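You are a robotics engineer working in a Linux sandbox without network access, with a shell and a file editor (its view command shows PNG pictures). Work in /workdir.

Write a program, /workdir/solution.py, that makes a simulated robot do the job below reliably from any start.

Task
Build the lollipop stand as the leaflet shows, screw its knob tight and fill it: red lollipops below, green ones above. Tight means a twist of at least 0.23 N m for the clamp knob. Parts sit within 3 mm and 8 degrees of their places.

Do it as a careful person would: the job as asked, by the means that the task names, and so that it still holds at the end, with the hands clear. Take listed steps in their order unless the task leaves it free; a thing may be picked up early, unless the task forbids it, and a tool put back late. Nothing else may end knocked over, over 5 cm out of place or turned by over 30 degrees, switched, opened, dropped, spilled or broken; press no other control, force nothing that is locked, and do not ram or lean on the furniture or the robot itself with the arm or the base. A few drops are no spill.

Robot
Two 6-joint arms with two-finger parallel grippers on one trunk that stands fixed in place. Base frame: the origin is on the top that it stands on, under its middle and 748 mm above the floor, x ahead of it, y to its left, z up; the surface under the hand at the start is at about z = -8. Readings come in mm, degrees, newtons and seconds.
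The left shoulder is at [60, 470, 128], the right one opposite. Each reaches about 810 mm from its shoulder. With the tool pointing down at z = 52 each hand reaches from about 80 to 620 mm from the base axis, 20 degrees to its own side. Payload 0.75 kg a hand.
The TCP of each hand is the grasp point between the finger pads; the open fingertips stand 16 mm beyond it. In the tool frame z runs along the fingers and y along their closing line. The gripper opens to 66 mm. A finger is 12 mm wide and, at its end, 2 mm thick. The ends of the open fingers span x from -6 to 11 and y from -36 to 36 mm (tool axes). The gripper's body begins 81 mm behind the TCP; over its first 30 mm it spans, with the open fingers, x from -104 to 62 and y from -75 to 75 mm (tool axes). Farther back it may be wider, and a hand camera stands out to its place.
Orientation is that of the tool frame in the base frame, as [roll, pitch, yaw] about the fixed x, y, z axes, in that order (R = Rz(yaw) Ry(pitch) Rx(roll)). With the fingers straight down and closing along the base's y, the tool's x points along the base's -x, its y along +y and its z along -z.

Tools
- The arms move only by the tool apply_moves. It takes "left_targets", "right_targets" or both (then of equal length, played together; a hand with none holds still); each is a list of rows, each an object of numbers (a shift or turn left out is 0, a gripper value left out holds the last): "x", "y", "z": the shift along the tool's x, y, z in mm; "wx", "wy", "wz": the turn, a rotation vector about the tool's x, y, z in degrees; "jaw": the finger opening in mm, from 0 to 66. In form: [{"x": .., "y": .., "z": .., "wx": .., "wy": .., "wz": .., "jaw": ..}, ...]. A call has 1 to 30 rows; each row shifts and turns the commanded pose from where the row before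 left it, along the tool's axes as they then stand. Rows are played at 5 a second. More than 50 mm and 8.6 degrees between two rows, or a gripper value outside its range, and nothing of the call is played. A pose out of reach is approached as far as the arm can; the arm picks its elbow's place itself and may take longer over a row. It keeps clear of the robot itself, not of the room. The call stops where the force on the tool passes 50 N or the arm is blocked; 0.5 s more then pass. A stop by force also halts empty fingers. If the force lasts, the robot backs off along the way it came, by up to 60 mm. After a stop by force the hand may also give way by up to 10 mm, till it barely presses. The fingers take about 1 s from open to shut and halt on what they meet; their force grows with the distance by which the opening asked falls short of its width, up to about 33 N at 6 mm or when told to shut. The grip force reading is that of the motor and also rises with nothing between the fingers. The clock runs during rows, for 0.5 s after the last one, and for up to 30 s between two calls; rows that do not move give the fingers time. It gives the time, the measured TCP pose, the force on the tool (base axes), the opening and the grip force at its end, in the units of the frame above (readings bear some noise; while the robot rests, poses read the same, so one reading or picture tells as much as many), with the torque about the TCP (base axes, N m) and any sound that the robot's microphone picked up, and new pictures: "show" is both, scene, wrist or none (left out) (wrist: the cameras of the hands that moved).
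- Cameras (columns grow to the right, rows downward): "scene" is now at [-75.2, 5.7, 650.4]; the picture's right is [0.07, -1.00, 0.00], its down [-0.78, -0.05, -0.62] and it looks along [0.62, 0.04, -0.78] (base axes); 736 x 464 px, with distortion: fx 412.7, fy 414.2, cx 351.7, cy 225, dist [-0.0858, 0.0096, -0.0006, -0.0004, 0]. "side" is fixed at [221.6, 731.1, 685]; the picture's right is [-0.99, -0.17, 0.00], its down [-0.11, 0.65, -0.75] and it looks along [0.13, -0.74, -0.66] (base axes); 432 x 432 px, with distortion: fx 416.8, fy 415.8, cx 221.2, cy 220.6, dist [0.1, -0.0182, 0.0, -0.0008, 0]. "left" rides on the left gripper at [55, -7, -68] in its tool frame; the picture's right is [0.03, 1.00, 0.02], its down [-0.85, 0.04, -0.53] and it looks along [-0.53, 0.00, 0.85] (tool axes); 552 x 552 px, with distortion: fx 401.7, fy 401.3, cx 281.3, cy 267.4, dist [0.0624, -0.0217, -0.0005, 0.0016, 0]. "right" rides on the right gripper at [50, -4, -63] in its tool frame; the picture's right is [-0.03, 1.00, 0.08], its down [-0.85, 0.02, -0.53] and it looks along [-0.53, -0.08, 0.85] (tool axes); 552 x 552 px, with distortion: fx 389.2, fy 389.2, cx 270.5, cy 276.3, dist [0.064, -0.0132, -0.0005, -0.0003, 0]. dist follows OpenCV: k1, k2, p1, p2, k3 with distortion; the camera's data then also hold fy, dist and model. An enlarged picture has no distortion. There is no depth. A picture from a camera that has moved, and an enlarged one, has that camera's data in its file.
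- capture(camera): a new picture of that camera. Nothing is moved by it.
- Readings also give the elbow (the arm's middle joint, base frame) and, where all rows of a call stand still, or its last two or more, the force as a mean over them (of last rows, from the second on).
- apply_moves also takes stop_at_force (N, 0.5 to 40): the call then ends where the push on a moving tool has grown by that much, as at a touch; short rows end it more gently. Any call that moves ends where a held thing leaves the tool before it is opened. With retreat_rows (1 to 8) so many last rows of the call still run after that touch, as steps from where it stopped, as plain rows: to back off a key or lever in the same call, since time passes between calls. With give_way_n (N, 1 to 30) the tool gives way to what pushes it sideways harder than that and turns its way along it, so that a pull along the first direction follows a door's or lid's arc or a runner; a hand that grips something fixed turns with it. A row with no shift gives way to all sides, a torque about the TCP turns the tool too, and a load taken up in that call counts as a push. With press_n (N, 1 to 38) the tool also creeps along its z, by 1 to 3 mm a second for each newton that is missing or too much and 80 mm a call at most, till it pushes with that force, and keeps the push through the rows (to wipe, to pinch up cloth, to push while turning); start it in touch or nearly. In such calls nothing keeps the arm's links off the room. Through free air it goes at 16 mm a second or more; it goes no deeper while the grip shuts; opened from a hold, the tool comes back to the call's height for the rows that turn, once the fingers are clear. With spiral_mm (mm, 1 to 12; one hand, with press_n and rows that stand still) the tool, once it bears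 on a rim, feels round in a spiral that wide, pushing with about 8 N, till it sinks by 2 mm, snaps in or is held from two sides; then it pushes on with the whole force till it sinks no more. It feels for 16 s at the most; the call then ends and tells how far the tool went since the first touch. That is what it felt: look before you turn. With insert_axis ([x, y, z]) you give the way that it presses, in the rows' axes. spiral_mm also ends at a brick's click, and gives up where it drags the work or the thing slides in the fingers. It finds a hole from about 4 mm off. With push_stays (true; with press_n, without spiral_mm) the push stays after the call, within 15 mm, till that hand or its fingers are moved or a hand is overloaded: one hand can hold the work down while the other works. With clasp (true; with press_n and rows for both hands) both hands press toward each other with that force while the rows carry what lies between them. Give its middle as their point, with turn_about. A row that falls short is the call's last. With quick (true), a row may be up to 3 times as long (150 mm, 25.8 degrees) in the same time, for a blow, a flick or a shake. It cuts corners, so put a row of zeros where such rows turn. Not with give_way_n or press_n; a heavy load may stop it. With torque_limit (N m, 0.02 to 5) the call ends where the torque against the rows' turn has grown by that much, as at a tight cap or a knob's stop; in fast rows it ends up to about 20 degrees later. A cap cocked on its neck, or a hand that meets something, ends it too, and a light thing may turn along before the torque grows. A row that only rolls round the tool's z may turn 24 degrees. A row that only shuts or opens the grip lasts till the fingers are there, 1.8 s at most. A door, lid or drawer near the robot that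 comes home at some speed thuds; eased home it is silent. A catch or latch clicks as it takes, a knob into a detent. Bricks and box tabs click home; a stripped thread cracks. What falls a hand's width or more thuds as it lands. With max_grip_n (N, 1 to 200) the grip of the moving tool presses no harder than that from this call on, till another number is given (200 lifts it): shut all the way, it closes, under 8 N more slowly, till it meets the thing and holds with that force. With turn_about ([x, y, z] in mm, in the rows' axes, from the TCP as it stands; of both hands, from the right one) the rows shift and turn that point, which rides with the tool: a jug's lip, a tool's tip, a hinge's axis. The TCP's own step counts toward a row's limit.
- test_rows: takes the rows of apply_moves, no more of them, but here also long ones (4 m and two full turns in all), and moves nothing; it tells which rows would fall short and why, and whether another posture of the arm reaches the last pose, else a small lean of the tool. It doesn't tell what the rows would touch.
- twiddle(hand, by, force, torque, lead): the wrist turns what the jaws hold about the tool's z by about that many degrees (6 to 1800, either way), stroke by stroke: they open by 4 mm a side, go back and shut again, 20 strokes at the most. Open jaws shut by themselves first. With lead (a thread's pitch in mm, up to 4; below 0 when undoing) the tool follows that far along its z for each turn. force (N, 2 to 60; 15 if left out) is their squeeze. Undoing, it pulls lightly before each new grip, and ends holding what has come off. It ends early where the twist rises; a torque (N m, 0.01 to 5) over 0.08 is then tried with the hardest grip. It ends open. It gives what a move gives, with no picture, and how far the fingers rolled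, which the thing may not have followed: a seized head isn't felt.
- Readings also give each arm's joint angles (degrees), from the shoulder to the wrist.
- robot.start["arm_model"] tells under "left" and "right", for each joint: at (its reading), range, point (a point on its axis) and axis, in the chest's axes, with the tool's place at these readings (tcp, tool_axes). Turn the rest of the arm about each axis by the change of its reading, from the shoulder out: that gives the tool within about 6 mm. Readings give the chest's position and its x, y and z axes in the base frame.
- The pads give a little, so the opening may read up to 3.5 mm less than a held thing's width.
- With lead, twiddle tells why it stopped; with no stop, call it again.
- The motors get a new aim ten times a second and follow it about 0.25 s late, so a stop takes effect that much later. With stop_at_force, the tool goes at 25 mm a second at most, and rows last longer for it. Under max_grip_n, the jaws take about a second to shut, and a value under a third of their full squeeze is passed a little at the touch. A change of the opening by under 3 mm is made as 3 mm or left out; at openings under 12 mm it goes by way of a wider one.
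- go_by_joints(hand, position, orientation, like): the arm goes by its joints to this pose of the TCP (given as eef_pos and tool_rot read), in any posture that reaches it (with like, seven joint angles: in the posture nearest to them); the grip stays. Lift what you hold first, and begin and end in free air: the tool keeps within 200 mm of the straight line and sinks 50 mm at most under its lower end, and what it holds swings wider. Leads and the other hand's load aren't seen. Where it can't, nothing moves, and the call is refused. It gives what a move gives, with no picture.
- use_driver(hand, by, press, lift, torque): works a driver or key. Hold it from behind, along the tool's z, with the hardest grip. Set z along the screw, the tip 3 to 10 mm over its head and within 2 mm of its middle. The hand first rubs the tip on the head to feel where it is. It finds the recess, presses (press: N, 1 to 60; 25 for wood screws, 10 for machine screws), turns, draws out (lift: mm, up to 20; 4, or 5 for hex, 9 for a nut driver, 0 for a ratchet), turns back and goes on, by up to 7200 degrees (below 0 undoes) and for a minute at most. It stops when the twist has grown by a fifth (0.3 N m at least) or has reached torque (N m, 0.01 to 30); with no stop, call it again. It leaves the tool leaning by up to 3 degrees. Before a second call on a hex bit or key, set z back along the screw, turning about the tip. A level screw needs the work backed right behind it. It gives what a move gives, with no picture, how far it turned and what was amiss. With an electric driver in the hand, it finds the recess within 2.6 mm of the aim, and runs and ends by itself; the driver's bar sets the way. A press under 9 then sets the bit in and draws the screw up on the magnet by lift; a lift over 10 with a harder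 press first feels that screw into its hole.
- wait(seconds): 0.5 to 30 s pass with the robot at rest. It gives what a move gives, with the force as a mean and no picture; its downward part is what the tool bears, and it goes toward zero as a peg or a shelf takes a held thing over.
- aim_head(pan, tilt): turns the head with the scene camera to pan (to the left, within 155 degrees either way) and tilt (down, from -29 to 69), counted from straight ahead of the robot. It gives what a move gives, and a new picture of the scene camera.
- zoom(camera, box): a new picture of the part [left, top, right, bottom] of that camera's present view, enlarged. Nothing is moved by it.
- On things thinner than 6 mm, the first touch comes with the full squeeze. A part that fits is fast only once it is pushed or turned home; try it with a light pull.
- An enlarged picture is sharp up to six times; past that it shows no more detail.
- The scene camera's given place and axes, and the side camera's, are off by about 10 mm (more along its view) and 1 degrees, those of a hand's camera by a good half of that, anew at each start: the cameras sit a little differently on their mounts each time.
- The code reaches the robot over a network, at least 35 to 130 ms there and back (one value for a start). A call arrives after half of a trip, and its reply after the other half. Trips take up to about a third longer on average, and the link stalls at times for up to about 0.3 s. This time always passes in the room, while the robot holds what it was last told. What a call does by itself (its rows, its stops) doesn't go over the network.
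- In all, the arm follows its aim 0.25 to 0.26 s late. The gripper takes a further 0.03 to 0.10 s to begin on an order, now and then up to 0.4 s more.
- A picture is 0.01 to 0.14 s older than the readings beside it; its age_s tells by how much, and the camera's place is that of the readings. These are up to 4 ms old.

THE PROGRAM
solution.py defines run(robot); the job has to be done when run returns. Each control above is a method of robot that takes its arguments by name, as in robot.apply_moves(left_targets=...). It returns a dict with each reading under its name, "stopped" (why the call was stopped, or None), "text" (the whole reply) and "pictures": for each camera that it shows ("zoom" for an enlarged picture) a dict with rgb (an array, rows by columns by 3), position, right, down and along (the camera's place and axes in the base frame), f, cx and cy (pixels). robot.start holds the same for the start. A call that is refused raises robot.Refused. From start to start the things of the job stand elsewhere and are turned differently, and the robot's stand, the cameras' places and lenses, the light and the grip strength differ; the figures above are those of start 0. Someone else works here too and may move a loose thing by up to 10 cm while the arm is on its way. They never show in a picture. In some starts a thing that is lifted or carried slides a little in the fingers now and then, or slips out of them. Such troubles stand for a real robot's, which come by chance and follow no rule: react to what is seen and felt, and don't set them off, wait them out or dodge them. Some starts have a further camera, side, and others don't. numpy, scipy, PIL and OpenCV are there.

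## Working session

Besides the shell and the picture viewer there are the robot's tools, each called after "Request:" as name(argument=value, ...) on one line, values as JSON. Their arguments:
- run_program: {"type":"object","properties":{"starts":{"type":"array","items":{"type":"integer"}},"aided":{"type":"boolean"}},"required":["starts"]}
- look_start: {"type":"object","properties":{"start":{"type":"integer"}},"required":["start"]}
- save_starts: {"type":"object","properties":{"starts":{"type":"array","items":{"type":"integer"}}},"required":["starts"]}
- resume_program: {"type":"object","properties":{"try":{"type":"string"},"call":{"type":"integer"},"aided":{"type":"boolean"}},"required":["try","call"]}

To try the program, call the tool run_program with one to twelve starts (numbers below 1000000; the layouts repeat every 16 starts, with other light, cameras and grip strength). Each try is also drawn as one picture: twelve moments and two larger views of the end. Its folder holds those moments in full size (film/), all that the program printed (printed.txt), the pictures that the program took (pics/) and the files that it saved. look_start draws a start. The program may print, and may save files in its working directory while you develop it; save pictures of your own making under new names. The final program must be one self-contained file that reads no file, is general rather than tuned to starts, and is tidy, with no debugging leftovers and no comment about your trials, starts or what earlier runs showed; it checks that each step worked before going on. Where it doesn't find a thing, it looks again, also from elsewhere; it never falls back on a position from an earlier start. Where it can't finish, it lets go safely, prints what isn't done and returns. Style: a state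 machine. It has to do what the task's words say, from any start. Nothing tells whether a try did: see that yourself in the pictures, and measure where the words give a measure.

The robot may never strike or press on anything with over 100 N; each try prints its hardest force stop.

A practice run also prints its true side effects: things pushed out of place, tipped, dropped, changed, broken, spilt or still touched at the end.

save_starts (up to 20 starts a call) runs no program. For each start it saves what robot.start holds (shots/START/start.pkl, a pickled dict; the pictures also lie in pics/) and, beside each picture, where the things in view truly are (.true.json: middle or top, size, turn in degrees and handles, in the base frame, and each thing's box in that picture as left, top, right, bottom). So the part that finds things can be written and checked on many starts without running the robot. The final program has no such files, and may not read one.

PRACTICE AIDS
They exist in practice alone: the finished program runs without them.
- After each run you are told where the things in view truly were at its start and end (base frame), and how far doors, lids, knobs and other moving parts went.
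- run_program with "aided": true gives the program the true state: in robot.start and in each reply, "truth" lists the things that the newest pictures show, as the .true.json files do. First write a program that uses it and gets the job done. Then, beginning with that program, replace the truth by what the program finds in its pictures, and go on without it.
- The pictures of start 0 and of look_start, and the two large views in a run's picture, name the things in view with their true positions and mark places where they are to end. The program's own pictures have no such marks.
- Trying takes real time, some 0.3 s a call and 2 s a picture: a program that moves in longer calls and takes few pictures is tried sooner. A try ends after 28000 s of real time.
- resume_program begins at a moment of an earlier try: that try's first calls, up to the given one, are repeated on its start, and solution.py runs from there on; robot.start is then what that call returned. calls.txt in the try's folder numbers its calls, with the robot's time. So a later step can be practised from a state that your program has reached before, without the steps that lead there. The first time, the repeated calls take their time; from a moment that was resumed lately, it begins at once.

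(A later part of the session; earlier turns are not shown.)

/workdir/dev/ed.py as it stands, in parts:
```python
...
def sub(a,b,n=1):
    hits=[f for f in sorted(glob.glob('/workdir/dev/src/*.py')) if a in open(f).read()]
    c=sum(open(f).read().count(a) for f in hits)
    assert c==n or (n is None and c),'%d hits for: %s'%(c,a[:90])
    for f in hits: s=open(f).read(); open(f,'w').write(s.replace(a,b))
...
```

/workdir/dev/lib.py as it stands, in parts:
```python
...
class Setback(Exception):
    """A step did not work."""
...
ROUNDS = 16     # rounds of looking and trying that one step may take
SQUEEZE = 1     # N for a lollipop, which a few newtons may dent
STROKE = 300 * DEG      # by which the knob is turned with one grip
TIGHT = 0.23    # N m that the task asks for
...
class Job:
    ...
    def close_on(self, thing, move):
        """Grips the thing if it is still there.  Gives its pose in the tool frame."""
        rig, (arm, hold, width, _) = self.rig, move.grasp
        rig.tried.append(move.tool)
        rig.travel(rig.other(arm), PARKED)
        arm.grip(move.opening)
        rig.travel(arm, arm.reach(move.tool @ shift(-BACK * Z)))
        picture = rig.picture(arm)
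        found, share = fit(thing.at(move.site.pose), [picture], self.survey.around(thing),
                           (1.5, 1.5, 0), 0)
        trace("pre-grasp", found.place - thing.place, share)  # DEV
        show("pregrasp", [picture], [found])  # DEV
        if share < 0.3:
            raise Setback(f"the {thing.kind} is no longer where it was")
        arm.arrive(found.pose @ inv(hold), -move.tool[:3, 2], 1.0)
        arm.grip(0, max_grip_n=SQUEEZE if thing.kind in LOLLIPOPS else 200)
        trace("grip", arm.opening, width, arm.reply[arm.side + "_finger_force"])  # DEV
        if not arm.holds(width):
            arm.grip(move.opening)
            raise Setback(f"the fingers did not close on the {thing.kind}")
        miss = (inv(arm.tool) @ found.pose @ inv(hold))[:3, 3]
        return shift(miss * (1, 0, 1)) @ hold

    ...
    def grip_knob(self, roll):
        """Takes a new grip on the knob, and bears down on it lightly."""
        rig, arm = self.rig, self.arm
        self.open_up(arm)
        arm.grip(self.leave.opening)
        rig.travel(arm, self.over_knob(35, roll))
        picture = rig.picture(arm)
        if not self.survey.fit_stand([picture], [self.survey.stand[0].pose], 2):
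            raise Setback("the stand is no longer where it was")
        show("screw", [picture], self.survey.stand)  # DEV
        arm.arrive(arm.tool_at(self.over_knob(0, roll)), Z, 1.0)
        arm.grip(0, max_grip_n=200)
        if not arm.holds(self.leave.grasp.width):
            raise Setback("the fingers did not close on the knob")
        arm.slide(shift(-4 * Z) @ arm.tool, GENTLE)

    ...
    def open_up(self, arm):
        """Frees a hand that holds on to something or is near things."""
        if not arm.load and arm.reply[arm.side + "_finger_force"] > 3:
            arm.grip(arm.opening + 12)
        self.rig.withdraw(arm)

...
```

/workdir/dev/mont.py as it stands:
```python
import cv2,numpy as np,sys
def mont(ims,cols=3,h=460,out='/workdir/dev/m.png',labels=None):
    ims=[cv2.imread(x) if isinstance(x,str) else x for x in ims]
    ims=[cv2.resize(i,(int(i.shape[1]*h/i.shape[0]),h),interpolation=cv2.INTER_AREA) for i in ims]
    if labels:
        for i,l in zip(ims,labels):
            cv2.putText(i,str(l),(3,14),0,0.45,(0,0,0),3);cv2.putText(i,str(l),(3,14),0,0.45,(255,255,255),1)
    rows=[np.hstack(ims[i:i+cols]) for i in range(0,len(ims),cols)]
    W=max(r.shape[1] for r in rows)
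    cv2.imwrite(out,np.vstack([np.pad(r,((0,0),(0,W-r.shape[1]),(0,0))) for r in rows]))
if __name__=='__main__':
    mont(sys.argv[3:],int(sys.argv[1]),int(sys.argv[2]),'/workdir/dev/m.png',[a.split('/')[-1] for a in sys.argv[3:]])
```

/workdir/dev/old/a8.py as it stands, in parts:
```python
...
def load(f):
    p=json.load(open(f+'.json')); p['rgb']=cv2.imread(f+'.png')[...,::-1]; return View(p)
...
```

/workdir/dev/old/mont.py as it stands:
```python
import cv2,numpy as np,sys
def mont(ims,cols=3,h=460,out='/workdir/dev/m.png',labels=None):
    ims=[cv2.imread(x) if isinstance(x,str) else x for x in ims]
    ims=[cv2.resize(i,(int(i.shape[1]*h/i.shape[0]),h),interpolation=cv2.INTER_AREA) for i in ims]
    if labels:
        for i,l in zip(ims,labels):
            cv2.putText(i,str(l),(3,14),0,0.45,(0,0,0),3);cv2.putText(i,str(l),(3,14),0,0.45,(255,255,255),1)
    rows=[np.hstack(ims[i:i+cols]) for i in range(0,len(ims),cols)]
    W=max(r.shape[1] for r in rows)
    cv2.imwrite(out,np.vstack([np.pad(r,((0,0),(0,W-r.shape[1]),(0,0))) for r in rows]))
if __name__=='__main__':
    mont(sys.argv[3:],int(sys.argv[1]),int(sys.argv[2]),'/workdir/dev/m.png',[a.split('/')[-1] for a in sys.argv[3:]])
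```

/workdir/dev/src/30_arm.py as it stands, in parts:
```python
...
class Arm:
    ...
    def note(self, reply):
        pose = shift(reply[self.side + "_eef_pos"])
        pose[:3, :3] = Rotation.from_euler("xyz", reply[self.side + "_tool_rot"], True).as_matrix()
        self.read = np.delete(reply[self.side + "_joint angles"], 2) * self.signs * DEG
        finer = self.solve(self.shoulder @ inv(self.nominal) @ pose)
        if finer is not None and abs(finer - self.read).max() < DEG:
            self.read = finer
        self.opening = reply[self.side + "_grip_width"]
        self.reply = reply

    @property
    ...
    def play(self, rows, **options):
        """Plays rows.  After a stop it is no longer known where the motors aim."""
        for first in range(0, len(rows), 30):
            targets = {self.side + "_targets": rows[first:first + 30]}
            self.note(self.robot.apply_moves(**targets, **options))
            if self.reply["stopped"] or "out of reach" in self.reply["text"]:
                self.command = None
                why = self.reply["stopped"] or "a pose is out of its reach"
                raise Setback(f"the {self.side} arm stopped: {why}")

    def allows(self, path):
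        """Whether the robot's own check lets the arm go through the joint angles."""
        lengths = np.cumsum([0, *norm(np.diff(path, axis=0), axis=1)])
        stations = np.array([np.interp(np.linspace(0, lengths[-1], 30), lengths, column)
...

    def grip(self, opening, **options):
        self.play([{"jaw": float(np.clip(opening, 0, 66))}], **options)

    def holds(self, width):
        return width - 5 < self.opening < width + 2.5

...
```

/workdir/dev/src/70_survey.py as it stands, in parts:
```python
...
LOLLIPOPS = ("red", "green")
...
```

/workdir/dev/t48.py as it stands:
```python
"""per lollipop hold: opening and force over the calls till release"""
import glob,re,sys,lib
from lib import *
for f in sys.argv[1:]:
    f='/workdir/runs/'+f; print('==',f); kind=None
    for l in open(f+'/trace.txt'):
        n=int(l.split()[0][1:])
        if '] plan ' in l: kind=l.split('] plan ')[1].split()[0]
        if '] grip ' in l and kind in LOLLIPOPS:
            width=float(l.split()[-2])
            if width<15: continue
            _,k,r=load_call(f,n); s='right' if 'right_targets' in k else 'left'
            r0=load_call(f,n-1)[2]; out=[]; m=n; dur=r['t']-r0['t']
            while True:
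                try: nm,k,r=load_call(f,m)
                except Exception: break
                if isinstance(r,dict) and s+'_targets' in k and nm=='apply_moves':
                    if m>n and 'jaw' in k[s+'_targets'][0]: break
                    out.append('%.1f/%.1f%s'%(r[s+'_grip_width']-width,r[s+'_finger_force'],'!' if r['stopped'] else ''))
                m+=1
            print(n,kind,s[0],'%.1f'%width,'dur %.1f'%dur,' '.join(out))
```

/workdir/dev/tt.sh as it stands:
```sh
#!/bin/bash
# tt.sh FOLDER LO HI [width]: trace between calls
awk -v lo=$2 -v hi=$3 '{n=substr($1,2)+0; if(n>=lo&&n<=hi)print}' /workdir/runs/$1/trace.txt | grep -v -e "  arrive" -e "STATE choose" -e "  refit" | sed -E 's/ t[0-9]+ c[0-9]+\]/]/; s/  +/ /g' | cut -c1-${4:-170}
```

```bash
cd /workdir/dev; export OMP_NUM_THREADS=1; python3 t48.py 042_start15 042_start160 042_start165 042_start166 034_start15 034_start119 034_start13 034_start131 034_start136 034_start137 034_start139 2>&1 | cut -c1-100
```

```text
== /workdir/runs/042_start15
747 red l 24.2 dur 2.0 -0.4/2.0 -0.4/1.7 -0.4/2.1 -0.4/1.7 -0.4/2.3 -0.4/2.3 -0.4/1.9 -0.4/2.1 -0.4/
796 red l 24.6 dur 1.8 1.6/1.4 1.2/0.8 1.2/1.2 1.2/1.3 1.2/0.7 1.2/1.4 1.2/1.3 1.2/0.7 1.2/0.3
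854 red l 24.4 dur 2.5 -0.9/11.0 -0.6/3.3 -0.6/3.6 -0.6/2.5 -0.6/3.4 -0.6/2.8 -0.6/2.2 -0.6/2.7 -0.6
923 red l 24.4 dur 2.0 0.1/2.7 0.1/2.4 0.1/1.7 0.1/2.1 0.1/3.0 0.1/3.3 0.1/2.9 0.1/2.1 0.1/2.5 0.1/2
981 green r 24.2 dur 1.9 -0.1/1.0 -0.1/1.0 -0.1/1.5 -0.1/1.5 -0.1/1.6 -0.1/1.5 -0.1/1.1 -0.1/1.4 -0.
1036 green r 24.2 dur 1.9 -0.4/2.3 -0.4/1.8 -0.4/2.1 -0.4/1.8 -0.4/1.9 -0.4/2.3 -0.4/1.4 -0.4/1.7 -0
1093 green r 23.7 dur 2.0 1.1/3.0 1.1/2.3 1.1/2.9 1.1/2.5 1.1/2.6 1.1/2.5
1120 green l 23.7 dur 1.9 0.4/2.9 0.4/2.7 0.4/2.8 0.1/0.1 0.1/0.8 0.1/1.2 -23.7/0.1!
1170 green l 24.4 dur 2.0 -0.6/2.3 -0.6/2.7 -0.6/2.5 -0.6/2.0 -0.6/2.2 -0.6/2.9 -0.6/1.7 -0.6/1.8 -0
1223 green l 24.4 dur 2.0 -0.3/2.8 -0.3/2.3 -0.3/3.0 -0.3/2.7 -0.3/3.2 -0.3/2.7 -0.3/2.3 -0.3/2.3 -0
== /workdir/runs/042_start160
721 red r 23.0 dur 5.6 8.4/1.0
747 red l 23.2 dur 1.8 1.2/1.1 1.2/1.9 1.2/1.4 1.2/1.0 1.2/1.1 1.2/1.8 1.2/1.4 1.2/0.7 1.2/0.9 1.2/1
803 red l 23.0 dur 1.4 0.8/1.1 0.8/0.7 0.8/0.8 0.8/1.3 0.8/1.1 0.8/0.8 0.8/1.4 0.8/1.1 0.8/0.9 0.8/1
877 red r 22.5 dur 2.6 0.9/11.1 1.3/3.7 1.3/3.6 1.3/3.5 1.3/3.6 1.3/3.4 1.3/3.1 1.3/3.9 1.6/3.6
932 red r 22.5 dur 2.5 1.6/3.2 1.6/3.1 1.6/2.8 1.6/2.5 1.6/3.1 1.6/2.7 1.6/3.0 1.6/3.1 1.6/3.2 1.6/3
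1002 green r 23.0 dur 2.1 0.1/3.0 0.1/3.2 0.1/3.2 0.1/2.7 0.1/3.3 0.1/3.0 0.1/2.8 0.1/3.5 0.1/2.5 0.
1062 green l 22.5 dur 1.9 2.3/0.9 2.3/1.3 2.3/0.6 2.3/1.3 2.3/1.3 2.3/0.6 2.3/0.4 2.3/0.8 2.3/0.9 2.
1119 green l 22.5 dur 1.8 0.3/11.1 1.3/2.7 1.3/3.6 1.3/3.4 1.3/3.2 1.3/3.7 1.3/3.2 1.3/3.8 1.3/3.2 1
1166 green l 23.2 dur 2.5 0.6/4.2 0.6/3.5 0.6/4.1 0.6/3.7 0.6/3.6 0.6/2.9 0.6/3.0 0.6/4.0 0.6/3.2 0.
== /workdir/runs/042_start165
156 red l 23.9 dur 1.8 -0.1/2.2 -0.1/2.6 -0.1/2.4 -0.1/2.4 -0.1/2.5 -0.1/2.6 -0.1/2.6
680 red r 23.9 dur 2.0 -0.3/3.3 -0.3/2.9 -0.3/2.6 -0.3/3.1 -0.3/3.4 -0.3/2.9 -0.3/2.9 -0.3/3.1 -0.3/
742 red l 24.2 dur 1.8 1.1/1.1 1.1/0.7 1.1/0.7 1.1/0.7 1.1/0.7 1.1/1.1 1.1/1.1 1.1/0.8
776 red l 23.9 dur 2.0 0.1/2.1 0.1/1.9 0.1/1.7 0.1/1.9 0.1/1.8 0.1/1.7 0.1/2.1 0.1/2.3 0.1/2.7 0.1/2
834 red l 23.5 dur 1.8 1.3/2.8 1.3/2.9 1.3/2.9 1.3/3.2 1.3/2.8 1.3/2.4 1.3/2.7 1.3/2.3 1.3/2.6 1.3/2
913 red l 23.5 dur 1.7 0.2/11.3 0.3/3.3 0.3/3.5 0.3/3.3 0.3/3.6 0.3/3.7 0.3/3.4
949 red l 24.2 dur 5.6 7.7/3.0
974 red r 24.2 dur 1.8 0.2/3.4 0.1/2.8 0.1/2.4 0.1/2.8 0.1/2.6 0.1/2.7 0.1/2.7 0.1/1.9 0.1/2.5 0.1/2
1035 green l 23.5 dur 1.7 2.6/0.4
1059 green r 23.9 dur 2.2 0.1/2.2 0.1/1.8 0.1/1.6 0.1/2.2 0.1/2.1 0.1/2.3 0.1/1.7 0.1/1.9 0.1/2.1 0.
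1124 green l 23.9 dur 1.8 0.2/1.3 0.2/0.8 0.2/1.5 0.2/1.5 0.2/1.4 0.2/1.8 0.2/1.4 0.2/1.0 0.2/1.7
1170 green l 23.5 dur 2.0 1.4/2.5 1.4/2.3 1.4/2.3 1.4/2.1 1.4/2.2 1.4/2.4 1.4/2.5 1.4/3.0 1.4/2.1 1.
1230 green l 24.2 dur 5.5 2.5/2.0
1255 green l 24.2 dur 2.5 0.1/2.4 0.1/3.0 0.1/2.5 0.1/2.4 0.1/2.6 0.1/2.7 0.1/2.6 0.1/2.4 -0.1/1.9
== /workdir/runs/042_start166
159 green l 22.5 dur 1.4 1.3/1.9 1.3/2.1 1.3/1.6 1.3/1.4 1.3/2.2 1.3/1.9 1.3/2.1
788 red l 23.2 dur 2.0 0.9/2.7 0.9/2.1 0.9/1.6 0.9/2.2 0.9/2.1 0.9/1.9 0.9/2.3 0.9/1.7 0.9/1.9 0.9/1
851 red r 23.0 dur 2.5 0.0/3.2 0.0/3.9 0.0/4.5 0.0/3.4 0.0/3.2 0.0/3.5 0.0/3.9 0.0/2.8 0.0/3.6 0.0/3
927 red l 23.2 dur 2.6 0.6/3.4 0.6/3.5 0.6/3.2 0.6/3.9 0.6/3.6 0.6/3.6 0.6/3.6 0.6/3.6 0.6/3.2 0.6/3
== /workdir/runs/034_start15
716 red l 24.2 dur 2.0 -0.7/3.4 -0.7/3.7 -0.7/3.4 -0.7/4.0 -0.7/3.2 -0.7/3.4 -0.7/4.0 -0.7/3.6 -0.7/
761 red l 24.6 dur 2.0 0.2/3.6 0.2/3.6 -0.5/4.9 -0.5/4.6 -0.5/4.9 -0.5/5.1 -0.5/4.5 -0.5/5.4 -0.5/5.
833 red l 24.2 dur 2.1 -1.1/3.8 -1.4/3.8 -1.4/4.1 -1.1/3.3 -1.1/3.7 -1.4/3.7 -1.4/3.9 -1.4/3.9 -1.4/
893 red l 24.4 dur 1.9 -0.3/3.5 -1.3/4.3 -1.3/3.1 -1.3/3.2 -1.3/3.6 -1.3/3.3 -1.3/3.5 -1.3/3.3 -1.3/
946 green r 24.2 dur 2.5 -1.8/3.7 -1.8/4.5 -1.8/3.9 -1.8/4.2 -1.8/4.3 -1.8/4.1 -1.8/4.1 -1.8/4.8 -1.
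998 green r 24.2 dur 1.9 -1.4/4.6 -1.4/4.6 -1.4/4.8 -1.4/4.8 -1.4/4.8 -1.4/4.4 -1.4/4.6 -1.4/4.3 -1.
1067 green r 23.7 dur 2.5 0.1/4.1 0.4/4.8 0.1/4.5 0.1/4.0 0.1/4.4 0.1/4.4
1094 green l 23.7 dur 1.9 0.4/4.7 0.4/4.6 0.4/4.0 0.4/4.2 0.4/4.3 0.4/4.1 0.4/4.0 0.4/4.5 0.4/4.4 0.
1140 green r 24.2 dur 2.5 -1.8/3.6 -1.8/3.5 -1.8/3.8 -1.8/4.6 -1.8/3.8 -1.8/4.3 -1.8/3.6 -1.8/4.2 -1
== /workdir/runs/034_start119
159 red l 25.1 dur 2.0 0.5/2.9 0.5/3.2 -0.7/3.5 -0.9/2.4 -0.9/2.7 -0.9/2.6 -0.9/3.0
192 green l 26.0 dur 1.8 0.4/3.6 0.1/4.0 0.1/4.3 0.1/3.4 0.1/3.8 0.1/3.7
228 green l 25.9 dur 2.1 -0.5/4.3 -0.5/4.4 -0.5/3.4 -0.5/3.5 -0.5/3.8
831 red r 25.6 dur 2.5 -2.3/3.2 -2.3/3.1 -2.3/2.8 -2.3/3.4 -2.3/3.8 -2.3/3.6 -2.3/3.3 -2.3/2.8 -2.3/
888 red l 25.1 dur 1.9 -0.7/4.0 -0.7/3.7 -0.7/3.4 -0.7/3.1 -0.7/3.9 -0.7/3.9 -0.7/3.4 -0.7/3.8 -0.7/
941 red l 25.9 dur 2.5 -1.8/3.8 -1.8/3.7 -1.8/3.7 -1.8/4.2 -1.8/3.7 -1.8/3.9 -1.8/3.6 -1.8/3.9 -1.8/
1016 red l 25.9 dur 2.0 0.0/3.0 -1.1/4.4 -1.2/3.4 -1.2/2.9 -1.2/3.1 -1.2/3.1
1050 red l 25.9 dur 3.0 -2.2/6.3 -2.8/5.2 -2.8/4.7 -2.8/5.5 -2.8/5.3 -2.8/4.8 -2.8/4.7 -2.8/5.3 -2.8
1119 green r 25.6 dur 2.5 -2.2/3.2 -2.2/3.5 -2.2/3.2 -2.2/3.1 -2.2/2.6 -2.2/3.2 -2.2/3.4 -2.2/3.1 -2
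1170 green l 25.6 dur 2.0 -1.4/4.6 -1.5/3.9 -1.5/3.5 -1.5/4.4 -1.5/3.6 -1.5/4.4 -1.5/4.1 -1.5/3.8 -1
1229 green l 25.1 dur 2.2 0.3/11.0 -0.1/4.7 -0.1/4.2 -0.4/3.3 -0.4/3.7 -0.4/3.4 -0.4/3.7 -0.4/3.7 -0
1281 green r 25.1 dur 2.0 0.8/3.0 0.8/3.3 0.8/2.8 0.8/2.7 0.8/3.0 0.8/3.2 0.8/2.8 0.8/2.9 0.8/2.9 0.
== /workdir/runs/034_start13
164 red l 23.3 dur 2.0 -0.3/3.8 -0.3/4.3 -0.3/4.3 -0.3/3.8 -0.3/4.3 -0.3/4.1 -0.3/3.6 -0.3/4.7
726 red l 22.9 dur 2.0 1.1/4.7 1.1/4.9 1.1/4.7 1.1/4.1 1.1/4.3 1.1/4.2 1.1/4.6 1.1/4.8 1.1/4.3 0.8/4
769 red l 23.6 dur 2.0 0.1/4.7 0.1/5.1 0.1/5.8 0.1/5.4 0.1/5.4 0.1/5.0 0.1/5.6 0.1/5.3 0.1/4.2 0.1/5
829 red r 23.3 dur 2.0 -0.3/5.6 -0.3/5.2 -0.3/5.1 -0.3/5.2 -0.3/5.2 -0.3/5.7 -0.3/5.1 -0.3/5.0 -0.3/
882 red r 22.9 dur 2.3 1.4/4.2 1.4/3.9 1.4/4.1 1.1/2.9 1.1/3.4 1.1/2.9 1.1/3.2 1.1/3.2 1.1/3.1
934 green l 23.3 dur 2.5 -0.6/6.9 -0.6/6.3 -0.6/5.8 -0.6/5.9 -0.6/5.8 -0.6/6.3 -0.6/5.6 -0.6/5.5 -0.
978 green r 22.9 dur 2.0 1.1/5.1 0.8/6.2 0.8/5.9 0.5/4.5 0.5/4.4 0.5/4.8 0.5/4.2 0.5/4.6 0.5/5.1 0.5
1030 green l 22.9 dur 2.0 1.1/4.4 1.1/4.5 1.1/4.4 1.1/3.8 1.1/4.3 1.1/4.7 1.1/4.4 1.1/4.3 1.1/4.3 1.
1087 green r 23.3 dur 2.0 0.1/3.4 0.1/3.7 0.1/3.9 0.1/3.5 0.1/4.0 0.1/4.0 0.1/4.0 0.1/3.5 0.1/3.7 0.
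== /workdir/runs/034_start131
163 red r 23.9 dur 1.9 1.2/4.2 1.2/4.2 1.2/3.9 1.2/3.5 1.2/3.2 1.2/4.3
753 red r 23.9 dur 1.8 0.8/6.5 0.8/5.9 0.8/6.0 0.8/6.1 0.8/6.1 0.8/6.6 0.8/6.4 0.8/6.2 0.8/6.0 0.8/6
821 red l 23.8 dur 2.0 0.1/4.2 0.1/4.9 0.1/4.5 0.1/4.2 0.1/4.0 0.1/4.2 0.1/4.7 0.1/4.6
873 red l 23.6 dur 2.2 -0.4/6.2 -0.4/6.5 -0.4/6.1 -0.4/6.0 -0.4/7.4 -0.4/6.4 -0.4/5.9 -0.4/6.3 -0.4/
933 red r 23.8 dur 1.8 -0.2/9.8 0.1/6.2 0.1/5.7 0.1/5.3 0.1/5.7 0.1/5.3 0.1/5.7 0.1/5.5 0.1/5.8 0.1/
999 green l 23.6 dur 2.2 0.3/3.0 0.3/2.9 0.3/3.0 -0.4/5.4 -0.4/5.2 -0.4/5.0
1027 green r 23.6 dur 2.0 -0.4/6.5 -0.4/6.3 -0.4/6.6 -0.4/6.0 -0.4/6.4 -0.4/6.3 -0.4/6.2 -0.4/6.3 -0
1089 green l 23.1 dur 1.9 1.2/5.6 1.2/6.0 1.2/6.3 1.2/5.8 1.2/5.6 1.2/5.7 1.2/5.9 1.2/6.2 1.2/5.0
1131 green r 23.6 dur 2.0 0.1/4.5 0.1/4.5 0.1/4.3 0.1/4.8 0.1/4.2 0.1/4.5 0.1/4.2 0.1/4.4 0.1/4.9 0.
1177 green l 23.1 dur 1.9 1.2/5.7 1.2/5.9 1.2/5.8 1.2/6.3 1.2/5.2 1.2/5.5 1.2/5.7 1.2/5.4 -1.8/5.1
== /workdir/runs/034_start136
646 red r 24.1 dur 2.0 -0.7/3.7 -0.7/4.3 -0.7/4.5 -0.7/4.0 -0.7/4.0 -0.7/4.1 -0.7/4.2 -0.7/3.5 -0.7/
703 red l 24.1 dur 2.0 -0.5/3.5 -0.5/3.3 -0.5/3.1 -0.5/3.8 -0.5/3.9 -0.5/3.1 -0.5/3.3 -0.5/3.1
744 red r 24.1 dur 2.0 -1.1/5.8 -1.1/5.7 -1.1/4.9 -1.1/5.6 -1.1/6.0 -1.1/5.8
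772 red r 23.6 dur 2.5 0.6/4.8 0.6/5.0 0.6/5.1 0.6/5.1 0.6/5.3 0.6/4.4 0.6/4.9 0.6/5.1 0.6/5.1 0.6/4
826 red l 24.3 dur 2.0 -0.1/3.7 -0.1/3.8 -0.1/4.2 -0.1/4.1 -0.1/3.9 -0.1/4.1 -0.1/4.2 -0.1/3.8 -0.1/
880 green r 24.1 dur 2.0 -0.7/3.3 -0.7/4.0 -0.7/4.2 -0.7/4.0 -0.7/4.3 -0.7/4.5 -0.7/3.8 -0.7/4.0 -0.
939 green r 24.3 dur 1.2 -0.3/7.9 -0.7/4.9 -0.7/5.3 -0.7/4.8 -0.7/5.0 -0.7/4.9 -0.7/4.8 -0.7/4.9 -0.
1007 green l 23.6 dur 2.0 0.8/4.2 0.8/4.3 0.8/4.1 0.8/4.3 0.8/4.0 0.8/3.9
1036 green l 24.1 dur 1.8 -0.9/6.1 -0.9/5.5 -0.9/5.7 -1.1/5.5 -1.1/5.5 -0.9/6.0
1063 green l 24.1 dur 2.5 -1.1/5.7 -1.1/5.5 -1.1/5.4 -1.1/5.7 -1.1/5.2 -1.1/5.5 -1.1/5.5 -1.1/5.6
1107 green r 23.6 dur 2.1 1.0/3.9 1.0/3.3 1.0/3.7 1.0/3.2 1.0/4.0 1.0/3.4 1.0/3.5 1.0/3.6 1.0/4.3 1.
== /workdir/runs/034_start137
161 green r 23.6 dur 2.2 -0.9/6.6 -0.9/5.8 -0.9/6.1 -0.9/6.1 -0.9/5.3 -0.9/6.3
703 red r 23.2 dur 2.0 1.6/4.9 1.6/4.1 1.6/4.4 1.6/4.0 1.6/3.6 1.5/4.1 1.5/4.5 1.6/4.1
756 red l 23.6 dur 2.5 -0.4/6.6 -0.4/6.8 -0.4/7.0 -0.4/6.9 -0.4/6.9 -0.4/6.7 -0.4/6.1 -0.4/6.7
814 red r 23.9 dur 5.6 8.1/3.0
835 red r 23.2 dur 1.6 1.5/4.8 1.5/5.3 1.5/4.6 1.5/4.8 1.5/5.2 1.5/4.9
864 red r 23.2 dur 2.0 1.6/4.5 1.6/4.4 1.6/4.0 1.6/4.1 1.6/4.4 1.6/4.2 1.6/4.2 0.6/5.5
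923 red r 23.9 dur 2.0 0.2/5.8 0.2/5.8 0.2/6.5 0.2/5.7 0.2/5.5 0.2/6.2 0.2/5.7 0.2/6.1 0.2/6.0 0.2/6
986 green l 23.6 dur 2.0 0.2/4.4 0.2/4.6 0.2/4.9 0.2/4.5 0.2/4.4 0.2/4.4 0.2/4.3 0.2/4.8 0.2/4.4 0.2
1067 green r 23.9 dur 2.0 0.6/3.8 0.6/3.9 0.6/3.9 0.6/3.8 0.6/4.0
1095 green l 23.9 dur 1.9 0.6/5.4 0.6/4.9 0.6/4.7 0.6/5.6 0.6/4.6 0.6/4.9 0.6/5.2 0.6/5.2 0.6/5.4 0.
1152 green r 23.6 dur 2.0 -0.2/6.1 -0.2/5.2 -0.2/5.7 -0.2/6.1 -0.2/6.0 -0.2/6.5 -0.2/5.8 -0.2/6.1 -0
1209 green r 23.6 dur 2.2 -0.4/6.5 -0.4/6.5 -0.4/7.0 -0.4/6.3 -0.4/6.9 -0.4/6.4
1240 green l 23.6 dur 2.2 -0.0/5.2 -0.0/5.7 -0.0/5.1 -0.0/5.8 -0.0/5.6 -0.0/5.6 -0.0/5.7 -0.0/5.5 -0
== /workdir/runs/034_start139
730 red r 23.1 dur 1.9 -0.7/4.9 -0.7/4.7 -0.7/3.9 -0.7/4.4 -0.7/4.6 -0.7/4.1 -0.7/4.6 -0.7/4.9 -0.7/
782 red l 22.6 dur 1.9 0.8/4.5 0.8/4.9 0.8/4.5 0.8/4.6 0.8/4.7 0.8/4.1 0.8/5.1 0.8/4.5 0.8/4.5 0.8/4
842 red r 23.1 dur 2.5 -1.0/5.2 -1.0/4.9 -1.0/5.5 -1.0/5.2 -1.0/5.5 -1.0/5.9 -1.0/5.7 -1.0/5.5 -1.0/
920 red r 23.3 dur 2.0 -0.3/5.0 -0.3/4.6 -0.3/4.6 -0.3/4.4 -0.3/4.1 -0.3/5.1 -0.3/4.8 -0.3/4.6 -0.3/
979 green l 23.3 dur 2.0 -0.3/5.1 -0.3/5.1 -0.3/4.6 -0.3/4.9 -0.3/4.8 -0.3/4.8 -0.3/4.9 -0.3/5.1 -0.
1021 green r 23.3 dur 2.5 -0.3/4.8 -0.3/4.5 -0.3/4.3 -0.3/3.7 -0.3/3.3 -0.3/3.9 -0.3/4.8 -0.3/4.1 -0
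1099 green r 23.1 dur 2.4 -1.0/6.1 -1.0/6.0 -1.0/6.0 -1.0/6.0 -1.0/5.7 -1.0/5.4 -1.0/6.1 -1.0/5.8
1156 green l 23.3 dur 2.9 -0.6/5.7 -0.6/5.4 -0.3/4.3 -0.3/4.2 -0.3/4.3
1182 green l 22.6 dur 2.0 1.1/3.7 0.8/3.8 0.8/3.8 0.8/3.5 0.8/3.7 0.8/3.8 0.8/3.8 0.8/4.3 0.8/4.3 0.
```

```bash
cd /workdir/dev; cat > ../solution.py <<'E'
import numpy as np
def run(robot):
    rng = np.random.default_rng(1)
    def jaw(j):
        r = robot.apply_moves(left_targets=[{"jaw": float(j)}])
        return r
    for step in (3, 4, 6, 11, 20):
        out = []
        for k in range(40):
            o = jaw(23 + step + rng.uniform(-0.5, 0.5))["left_grip_width"]
            want = o - step + rng.uniform(-0.3, 0.3) - 0.2 * (step == 3)
            r = jaw(want); a = r["left_grip_width"]
            b = robot.wait(seconds=0.6)["left_grip_width"]
            out.append((a - o + step, b - o + step))
        A = np.array(out)
        print(step, np.sort(A[:, 0])[[0, 1, 2, 5, 20, -5, -2, -1]].round(1), np.sort(A[:, 1])[[0, 1, 2, 5, 20, -5, -2, -1]].round(1))
E
echo
```

```text
(no output)
```

Request:
run_program(starts=[119,162], aided=true)

```text
start 119: the program ran to its end; ended at 651 s after 600 calls; force stops 0; side effects: none; picture: runs/044_start119/film.png
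truly, at the start (base frame, mm): large tier middle [157.0, 258.0, 9.0], turned 68.0 degrees; small tier middle [284.0, -103.0, 9.0], turned -99.0 degrees; spacer sleeve middle [307.0, -244.0, 16.0], turned 158.0 degrees; red lollipop middle [404.0, 244.0, 22.0], turned -49.0 degrees; green lollipop middle [359.0, 86.0, 3.0], turned 37.0 degrees; green lollipop middle [369.0, 479.0, 3.0], turned -77.0 degrees; red lollipop middle [464.0, 319.0, 3.0], turned -117.0 degrees; green lollipop middle [86.0, -43.0, 3.0], turned 24.0 degrees; red lollipop middle [371.0, 66.0, 9.0], turned -73.0 degrees; green lollipop middle [392.0, -253.0, 3.0], turned 154.0 degrees; red lollipop middle [263.0, -352.0, 3.0], turned -124.0 degrees; clamp knob middle [193.0, -109.0, 9.0], turned 174.0 degrees; lollipop stand foot middle [277.0, 44.0, 74.0], turned -124.0 degrees; lollipop holder middle [415.0, -163.0, 18.0], turned -70.0 degrees; lollipop holder middle [374.0, 254.0, 14.0], turned -85.0 degrees; leaflet middle [634.0, 155.0, 133.0], turned -81.0 degrees
truly, at the end (base frame, mm): large tier middle [157.0, 258.0, 9.0], turned 68.0 degrees; small tier middle [284.0, -103.0, 9.0], turned -99.0 degrees; spacer sleeve middle [307.0, -244.0, 16.0], turned 158.0 degrees; red lollipop middle [404.0, 244.0, 22.0], turned -49.0 degrees; green lollipop middle [359.0, 86.0, 3.0], turned 37.0 degrees; green lollipop middle [369.0, 479.0, 3.0], turned -77.0 degrees; red lollipop middle [464.0, 319.0, 3.0], turned -117.0 degrees; green lollipop middle [86.0, -43.0, 3.0], turned 24.0 degrees; red lollipop middle [371.0, 66.0, 9.0], turned -73.0 degrees; green lollipop middle [392.0, -253.0, 3.0], turned 154.0 degrees; red lollipop middle [263.0, -352.0, 3.0], turned -124.0 degrees;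 clamp knob middle [193.0, -109.0, 9.0], turned 174.0 degrees; lollipop stand foot middle [277.0, 44.0, 74.0], turned -124.0 degrees; lollipop holder middle [415.0, -163.0, 18.0], turned -70.0 degrees; lollipop holder middle [374.0, 254.0, 14.0], turned -85.0 degrees; leaflet middle [634.0, 155.0, 133.0], turned -81.0 degrees
3 [0. 0. 0. 0. 0. 0. 0. 0.] [0. 0. 0. 0. 0. 0. 0. 0.]
4 [0.  0.  0.  0.  0.  0.  0.  0.2] [0.  0.  0.  0.  0.  0.  0.  0.2]
6 [0.  0.  0.  0.  0.  0.  0.1 0.1] [0.  0.  0.  0.  0.  0.  0.1 0.1]
11 [-0.1 -0.1 -0.1 -0.1 -0.1 -0.1 -0.1 -0.1] [-0.1 -0.1 -0.1 -0.1 -0.1 -0.1 -0.1 -0.1]
20 [0. 0. 0. 0. 0. 0. 0. 0.] [0. 0. 0. 0. 0. 0. 0. 0.]

start 162: the program ran to its end; ended at 621 s after 600 calls; force stops 0; side effects: none; picture: runs/044_start162/film.png
truly, at the start (base frame, mm): large tier middle [182.0, 131.0, 12.0], turned 129.0 degrees; small tier middle [255.0, -385.0, 12.0], turned -47.0 degrees; spacer sleeve middle [501.0, -366.0, 19.0], turned -92.0 degrees; red lollipop middle [494.0, 165.0, 6.0], turned -38.0 degrees; green lollipop middle [406.0, -46.0, 6.0], turned 27.0 degrees; green lollipop middle [329.0, 47.0, 6.0], turned 69.0 degrees; red lollipop middle [454.0, 124.0, 6.0], turned -59.0 degrees; green lollipop middle [122.0, -100.0, 6.0], turned -139.0 degrees; red lollipop middle [416.0, -297.0, 6.0], turned -108.0 degrees; green lollipop middle [134.0, -284.0, 6.0], turned 78.0 degrees; red lollipop middle [240.0, -240.0, 6.0], turned -150.0 degrees; clamp knob middle [131.0, -308.0, 12.0], turned -178.0 degrees; lollipop holder middle [386.0, 101.0, 20.0], turned -62.0 degrees; lollipop stand foot middle [276.0, -119.0, 78.0], turned -87.0 degrees; lollipop holder middle [371.0, -335.0, 16.0], turned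 -80.0 degrees; leaflet middle [627.0, -94.0, 122.0], turned -76.0 degrees
truly, at the end (base frame, mm): large tier middle [182.0, 131.0, 12.0], turned 129.0 degrees; small tier middle [255.0, -385.0, 12.0], turned -47.0 degrees; spacer sleeve middle [501.0, -366.0, 19.0], turned -92.0 degrees; red lollipop middle [494.0, 165.0, 6.0], turned -38.0 degrees; green lollipop middle [406.0, -46.0, 6.0], turned 27.0 degrees; green lollipop middle [329.0, 47.0, 6.0], turned 69.0 degrees; red lollipop middle [454.0, 124.0, 6.0], turned -59.0 degrees; green lollipop middle [122.0, -100.0, 6.0], turned -139.0 degrees; red lollipop middle [416.0, -297.0, 6.0], turned -108.0 degrees; green lollipop middle [134.0, -284.0, 6.0], turned 78.0 degrees; red lollipop middle [240.0, -240.0, 6.0], turned -150.0 degrees; clamp knob middle [131.0, -308.0, 12.0], turned -178.0 degrees; lollipop holder middle [386.0, 101.0, 20.0], turned -62.0 degrees; lollipop stand foot middle [276.0, -119.0, 78.0], turned -87.0 degrees; lollipop holder middle [371.0, -335.0, 16.0], turned -80.0 degrees; leaflet middle [627.0, -94.0, 122.0], turned -76.0 degrees
3 [-0.8 -0.8 -0.8 -0.8  0.   0.   0.   0. ] [-0.8 -0.8 -0.8 -0.8  0.   0.   0.   0. ]
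4 [-0.1 -0.1 -0.1 -0.1 -0.1 -0.1 -0.1 -0.1] [-0.1 -0.1 -0.1 -0.1 -0.1 -0.1 -0.1 -0.1]
6 [0. 0. 0. 0. 0. 0. 0. 0.] [0. 0. 0. 0. 0. 0. 0. 0.]
11 [-0.1 -0.1 -0.1 -0.1 -0.1 -0.1 -0.1 -0.1] [-0.1 -0.1 -0.1 -0.1 -0.1 -0.1 -0.1 -0.1]
20 [-0.1 -0.1 -0.1 -0.1 -0.1 -0.1 -0.1 -0.1] [-0.1 -0.1 -0.1 -0.1 -0.1 -0.1 -0.1 -0.1]
```

```bash
cd /workdir/dev; cat ed.py; cat > e.py <<'E'
from ed import *
sub("SQUEEZE = 1     # N for a lollipop, which a few newtons may dent\n", "PINCH = 1.6     # how much narrower than a lollipop the fingers are set: more may crush it\n")
sub("arm.grip(0, max_grip_n=SQUEEZE if thing.kind in LOLLIPOPS else 200)", "arm.grip(width - PINCH if thing.kind in LOLLIPOPS else 0)")
sub("arm.grip(0, max_grip_n=200)", "arm.grip(0)")
sub("""    def grip(self, opening, **options):
        self.play([{"jaw": float(np.clip(opening, 0, 66))}], **options)
""", """    def grip(self, opening):
        self.play([{"jaw": float(np.clip(opening, 0, 66))}])
""")
sub("return width - 5 < self.opening < width + 2.5", "return self.squeezes and width - 5 < self.opening < width + 3")
sub("""        self.opening = reply[self.side + "_grip_width"]
""", """        self.opening = reply[self.side + "_grip_width"]
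        self.squeezes = reply[self.side + "_finger_force"] > 0.7
""")
sub("""if not arm.load and arm.reply[arm.side + "_finger_force"] > 3:""", "if arm.squeezes and not arm.load:")
sub("""                raise Setback(f"the {self.side} arm stopped: {why}")
""", """                raise Setback(f"the {self.side} arm stopped: {why}")
            if self.load and not self.squeezes:
                self.command = None
                raise Setback(f"the {self.side} fingers no longer feel the {self.load.kind}")
""")
E
python3 e.py; grep -n "options" src/30_arm.py src/50_rig.py src/60_calibration.py src/70_survey.py; grep -n "stop_at\|SLOW,\|GENTLE,\|FAST," src/*.py; for a in "119 285 300" "164 138 146" "166 240 248"; do set -- $a; ./tt.sh 042_start$1 $2 $3 170; done; grep -n "no longer" ../runs/042*/trace.txt; ls ../runs/042_start119/dbg | grep -i pregr | head -20
```

```text
import glob
def sub(a,b,n=1):
    hits=[f for f in sorted(glob.glob('/workdir/dev/src/*.py')) if a in open(f).read()]
    c=sum(open(f).read().count(a) for f in hits)
    assert c==n or (n is None and c),'%d hits for: %s'%(c,a[:90])
    for f in hits: s=open(f).read(); open(f,'w').write(s.replace(a,b))
def between(a,z,b):
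    """replaces from a up to (not including) z"""
    hits=[f for f in sorted(glob.glob('/workdir/dev/src/*.py')) if a in open(f).read()]
    assert len(hits)==1 and open(hits[0]).read().count(a)==1,'hits %s for: %s'%(hits,a[:90])
    s=open(hits[0]).read(); i=s.index(a); j=s.index(z,i+len(a)) if z else len(s); open(hits[0],'w').write(s[:i]+b+s[j:])
src/30_arm.py:113:    def play(self, rows, **options):
src/30_arm.py:117:            self.note(self.robot.apply_moves(**targets, **options))
src/30_arm.py:147:    def follow(self, path, speed, **options):
src/30_arm.py:165:        self.play(rows + [{"x": 0}], **options)
src/30_arm.py:181:    def slide(self, goal, speed=SLOW, **options):
src/30_arm.py:186:        self.follow(path, speed, **options)
src/50_rig.py:138:        middle, options = points.mean(0), []
src/50_rig.py:152:            options.append((seen.mean() - (0.8 - crossing) - effort, joints))
src/50_rig.py:153:            if len(options) == count:
src/50_rig.py:155:        return max(options, key=lambda option: option[0], default=(-math.inf, None))
src/30_arm.py:11:FAST, SLOW, GENTLE = 36.0, 9.0, 3.0                         # mm a row
src/30_arm.py:181:    def slide(self, goal, speed=SLOW, **options):
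[287] inspect large tier [149.6 257.31 -4.29] [-0.04 0.08 0. ] [0. 0. 1.] 0.00 68.69 2 0.61
[287] STATE plan
[287] plan large tier takes 2 direct 0.01 tried 0 ('left', (0.01), array([150., 257., -4.]), array([-0.21, -0.53, -0.82])) ('left', (0.0), array([273., 45., 37.]), array(
[287] STATE pick
[291] pre-grasp [0.39 2.89 0. ] 0.26
[291] SETBACK the large tier is no longer where it was
[291] STATE recover
[291] STATE look
[295] stand [-0.01 -0.01 0. ] -0.18 0.64
[295] STATE inspect
[296] view left 1 0.83
[300] inspect large tier [149.67 257.33 -4.29] [0.07 0.02 0. ] [0. 0. 1.] 0.00 68.64 2 0.60
[300] STATE plan
[300] plan large tier takes 2 direct 0.01 tried 0 ('left', (0.01), array([150., 257., -4.]), array([ 0.21, 0.53, -0.82])) ('left', (0.0), array([273., 45., 37.]), array([
[300] STATE pick
[140] inspect large tier [118.57 253.56 -3.09] [ 0.03 -0.15 0. ] [0. 0. 1.] 0.00 19.84 2 0.67
[140] STATE plan
[140] plan large tier takes 2 direct 0.02 tried 0 ('left', 0.0, array([119., 254., -3.]), array([-0.54, -0.19, -0.82])) ('left', (0.02), array([287., 62., 37.]), array([ 
[140] STATE pick
[144] pre-grasp [0.15 0.67 0. ] 0.07
[144] SETBACK the large tier is no longer where it was
[144] STATE recover
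[144] STATE look
[242] inspect sleeve [ 355.49 -302.42 -6.17] [-0.32 0.09 0. ] [0. 0. 1.] 0.00 0.22 2 0.78
[242] STATE plan
[242] plan sleeve takes 1 direct 0.00 tried 0 ('right', (0.0), array([ 355., -302., -6.]), array([ 0., 0., -1.])) ('right', (0.0), array([326., -77., 56.]), array([ 0., 0
[242] STATE pick
[246] pre-grasp [-0.11 0.02 0. ] 0.02
[246] SETBACK the sleeve is no longer where it was
[246] STATE recover
[246] STATE look
../runs/042_start119/trace.txt:134:[291 t429 c57] SETBACK the large tier is no longer where it was
../runs/042_start119/trace.txt:146:[305 t456 c60] SETBACK the large tier is no longer where it was
../runs/042_start119/trace.txt:649:[1224 t1892 c144] SETBACK the green is no longer where it was
../runs/042_start164/trace.txt:39:[144 t158 c23] SETBACK the large tier is no longer where it was
../runs/042_start166/trace.txt:108:[246 t340 c34] SETBACK the sleeve is no longer where it was
0148_pregrasp.jpg
0189_pregrasp.jpg
0229_pregrasp.jpg
0264_pregrasp.jpg
0291_pregrasp.jpg
0305_pregrasp.jpg
0317_pregrasp.jpg
0371_pregrasp.jpg
0435_pregrasp.jpg
0493_pregrasp.jpg
0518_pregrasp.jpg
0571_pregrasp.jpg
0885_pregrasp.jpg
0936_pregrasp.jpg
0985_pregrasp.jpg
1013_pregrasp.jpg
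1067_pregrasp.jpg
1123_pregrasp.jpg
1189_pregrasp.jpg
1224_pregrasp.jpg
```

```bash
cd /workdir/dev; cat > e.py <<'E'
from ed import *
sub(", **options", "", None)
E
python3 e.py; R=../runs; python3 mont.py 3 440 $R/042_start119/dbg/0291_pregrasp.jpg $R/042_start119/dbg/0305_pregrasp.jpg $R/042_start119/dbg/0317_pregrasp.jpg $R/042_start119/dbg/1224_pregrasp.jpg $R/042_start164/dbg/0144_pregrasp.jpg $R/042_start166/dbg/0246_pregrasp.jpg; grep -h "pre-grasp" $R/042_start119/trace.txt | head -8; ./tt.sh 042_start164 145 160 120 | grep inspect;  ./tt.sh 042_start166 247 262 120 | grep inspect
```

```text
[148 t174 c27] pre-grasp [-1.78 -0.99  0.  ] 0.55
[189 t240 c38] pre-grasp [0.28 0.16 0.  ] 0.69
[229 t312 c45] pre-grasp [-2.73  0.76  0.  ] 0.73
[264 t381 c55] pre-grasp [-1.3   1.73  0.  ] 0.58
[291 t429 c57] pre-grasp [0.39 2.89 0.  ] 0.26
[305 t456 c60] pre-grasp [-0.93 -3.15  0.  ] 0.27
[317 t474 c62] pre-grasp [-2.74 -0.58  0.  ] 0.41
[371 t558 c66] pre-grasp [-0.04  0.57  0.  ] 0.91
[150] STATE inspect
[154] inspect large tier [161.13 292.91 -3.13] [ 0.03 -0.41 0. ] [0. 0. 1.] 0.00 19.67 2 0.64
[251] STATE inspect
[255] inspect sleeve [ 338.34 -240.04 -6.17] [-0.04 0.12 0. ] [0. 0. 1.] 0.00 0.64 2 0.79
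```

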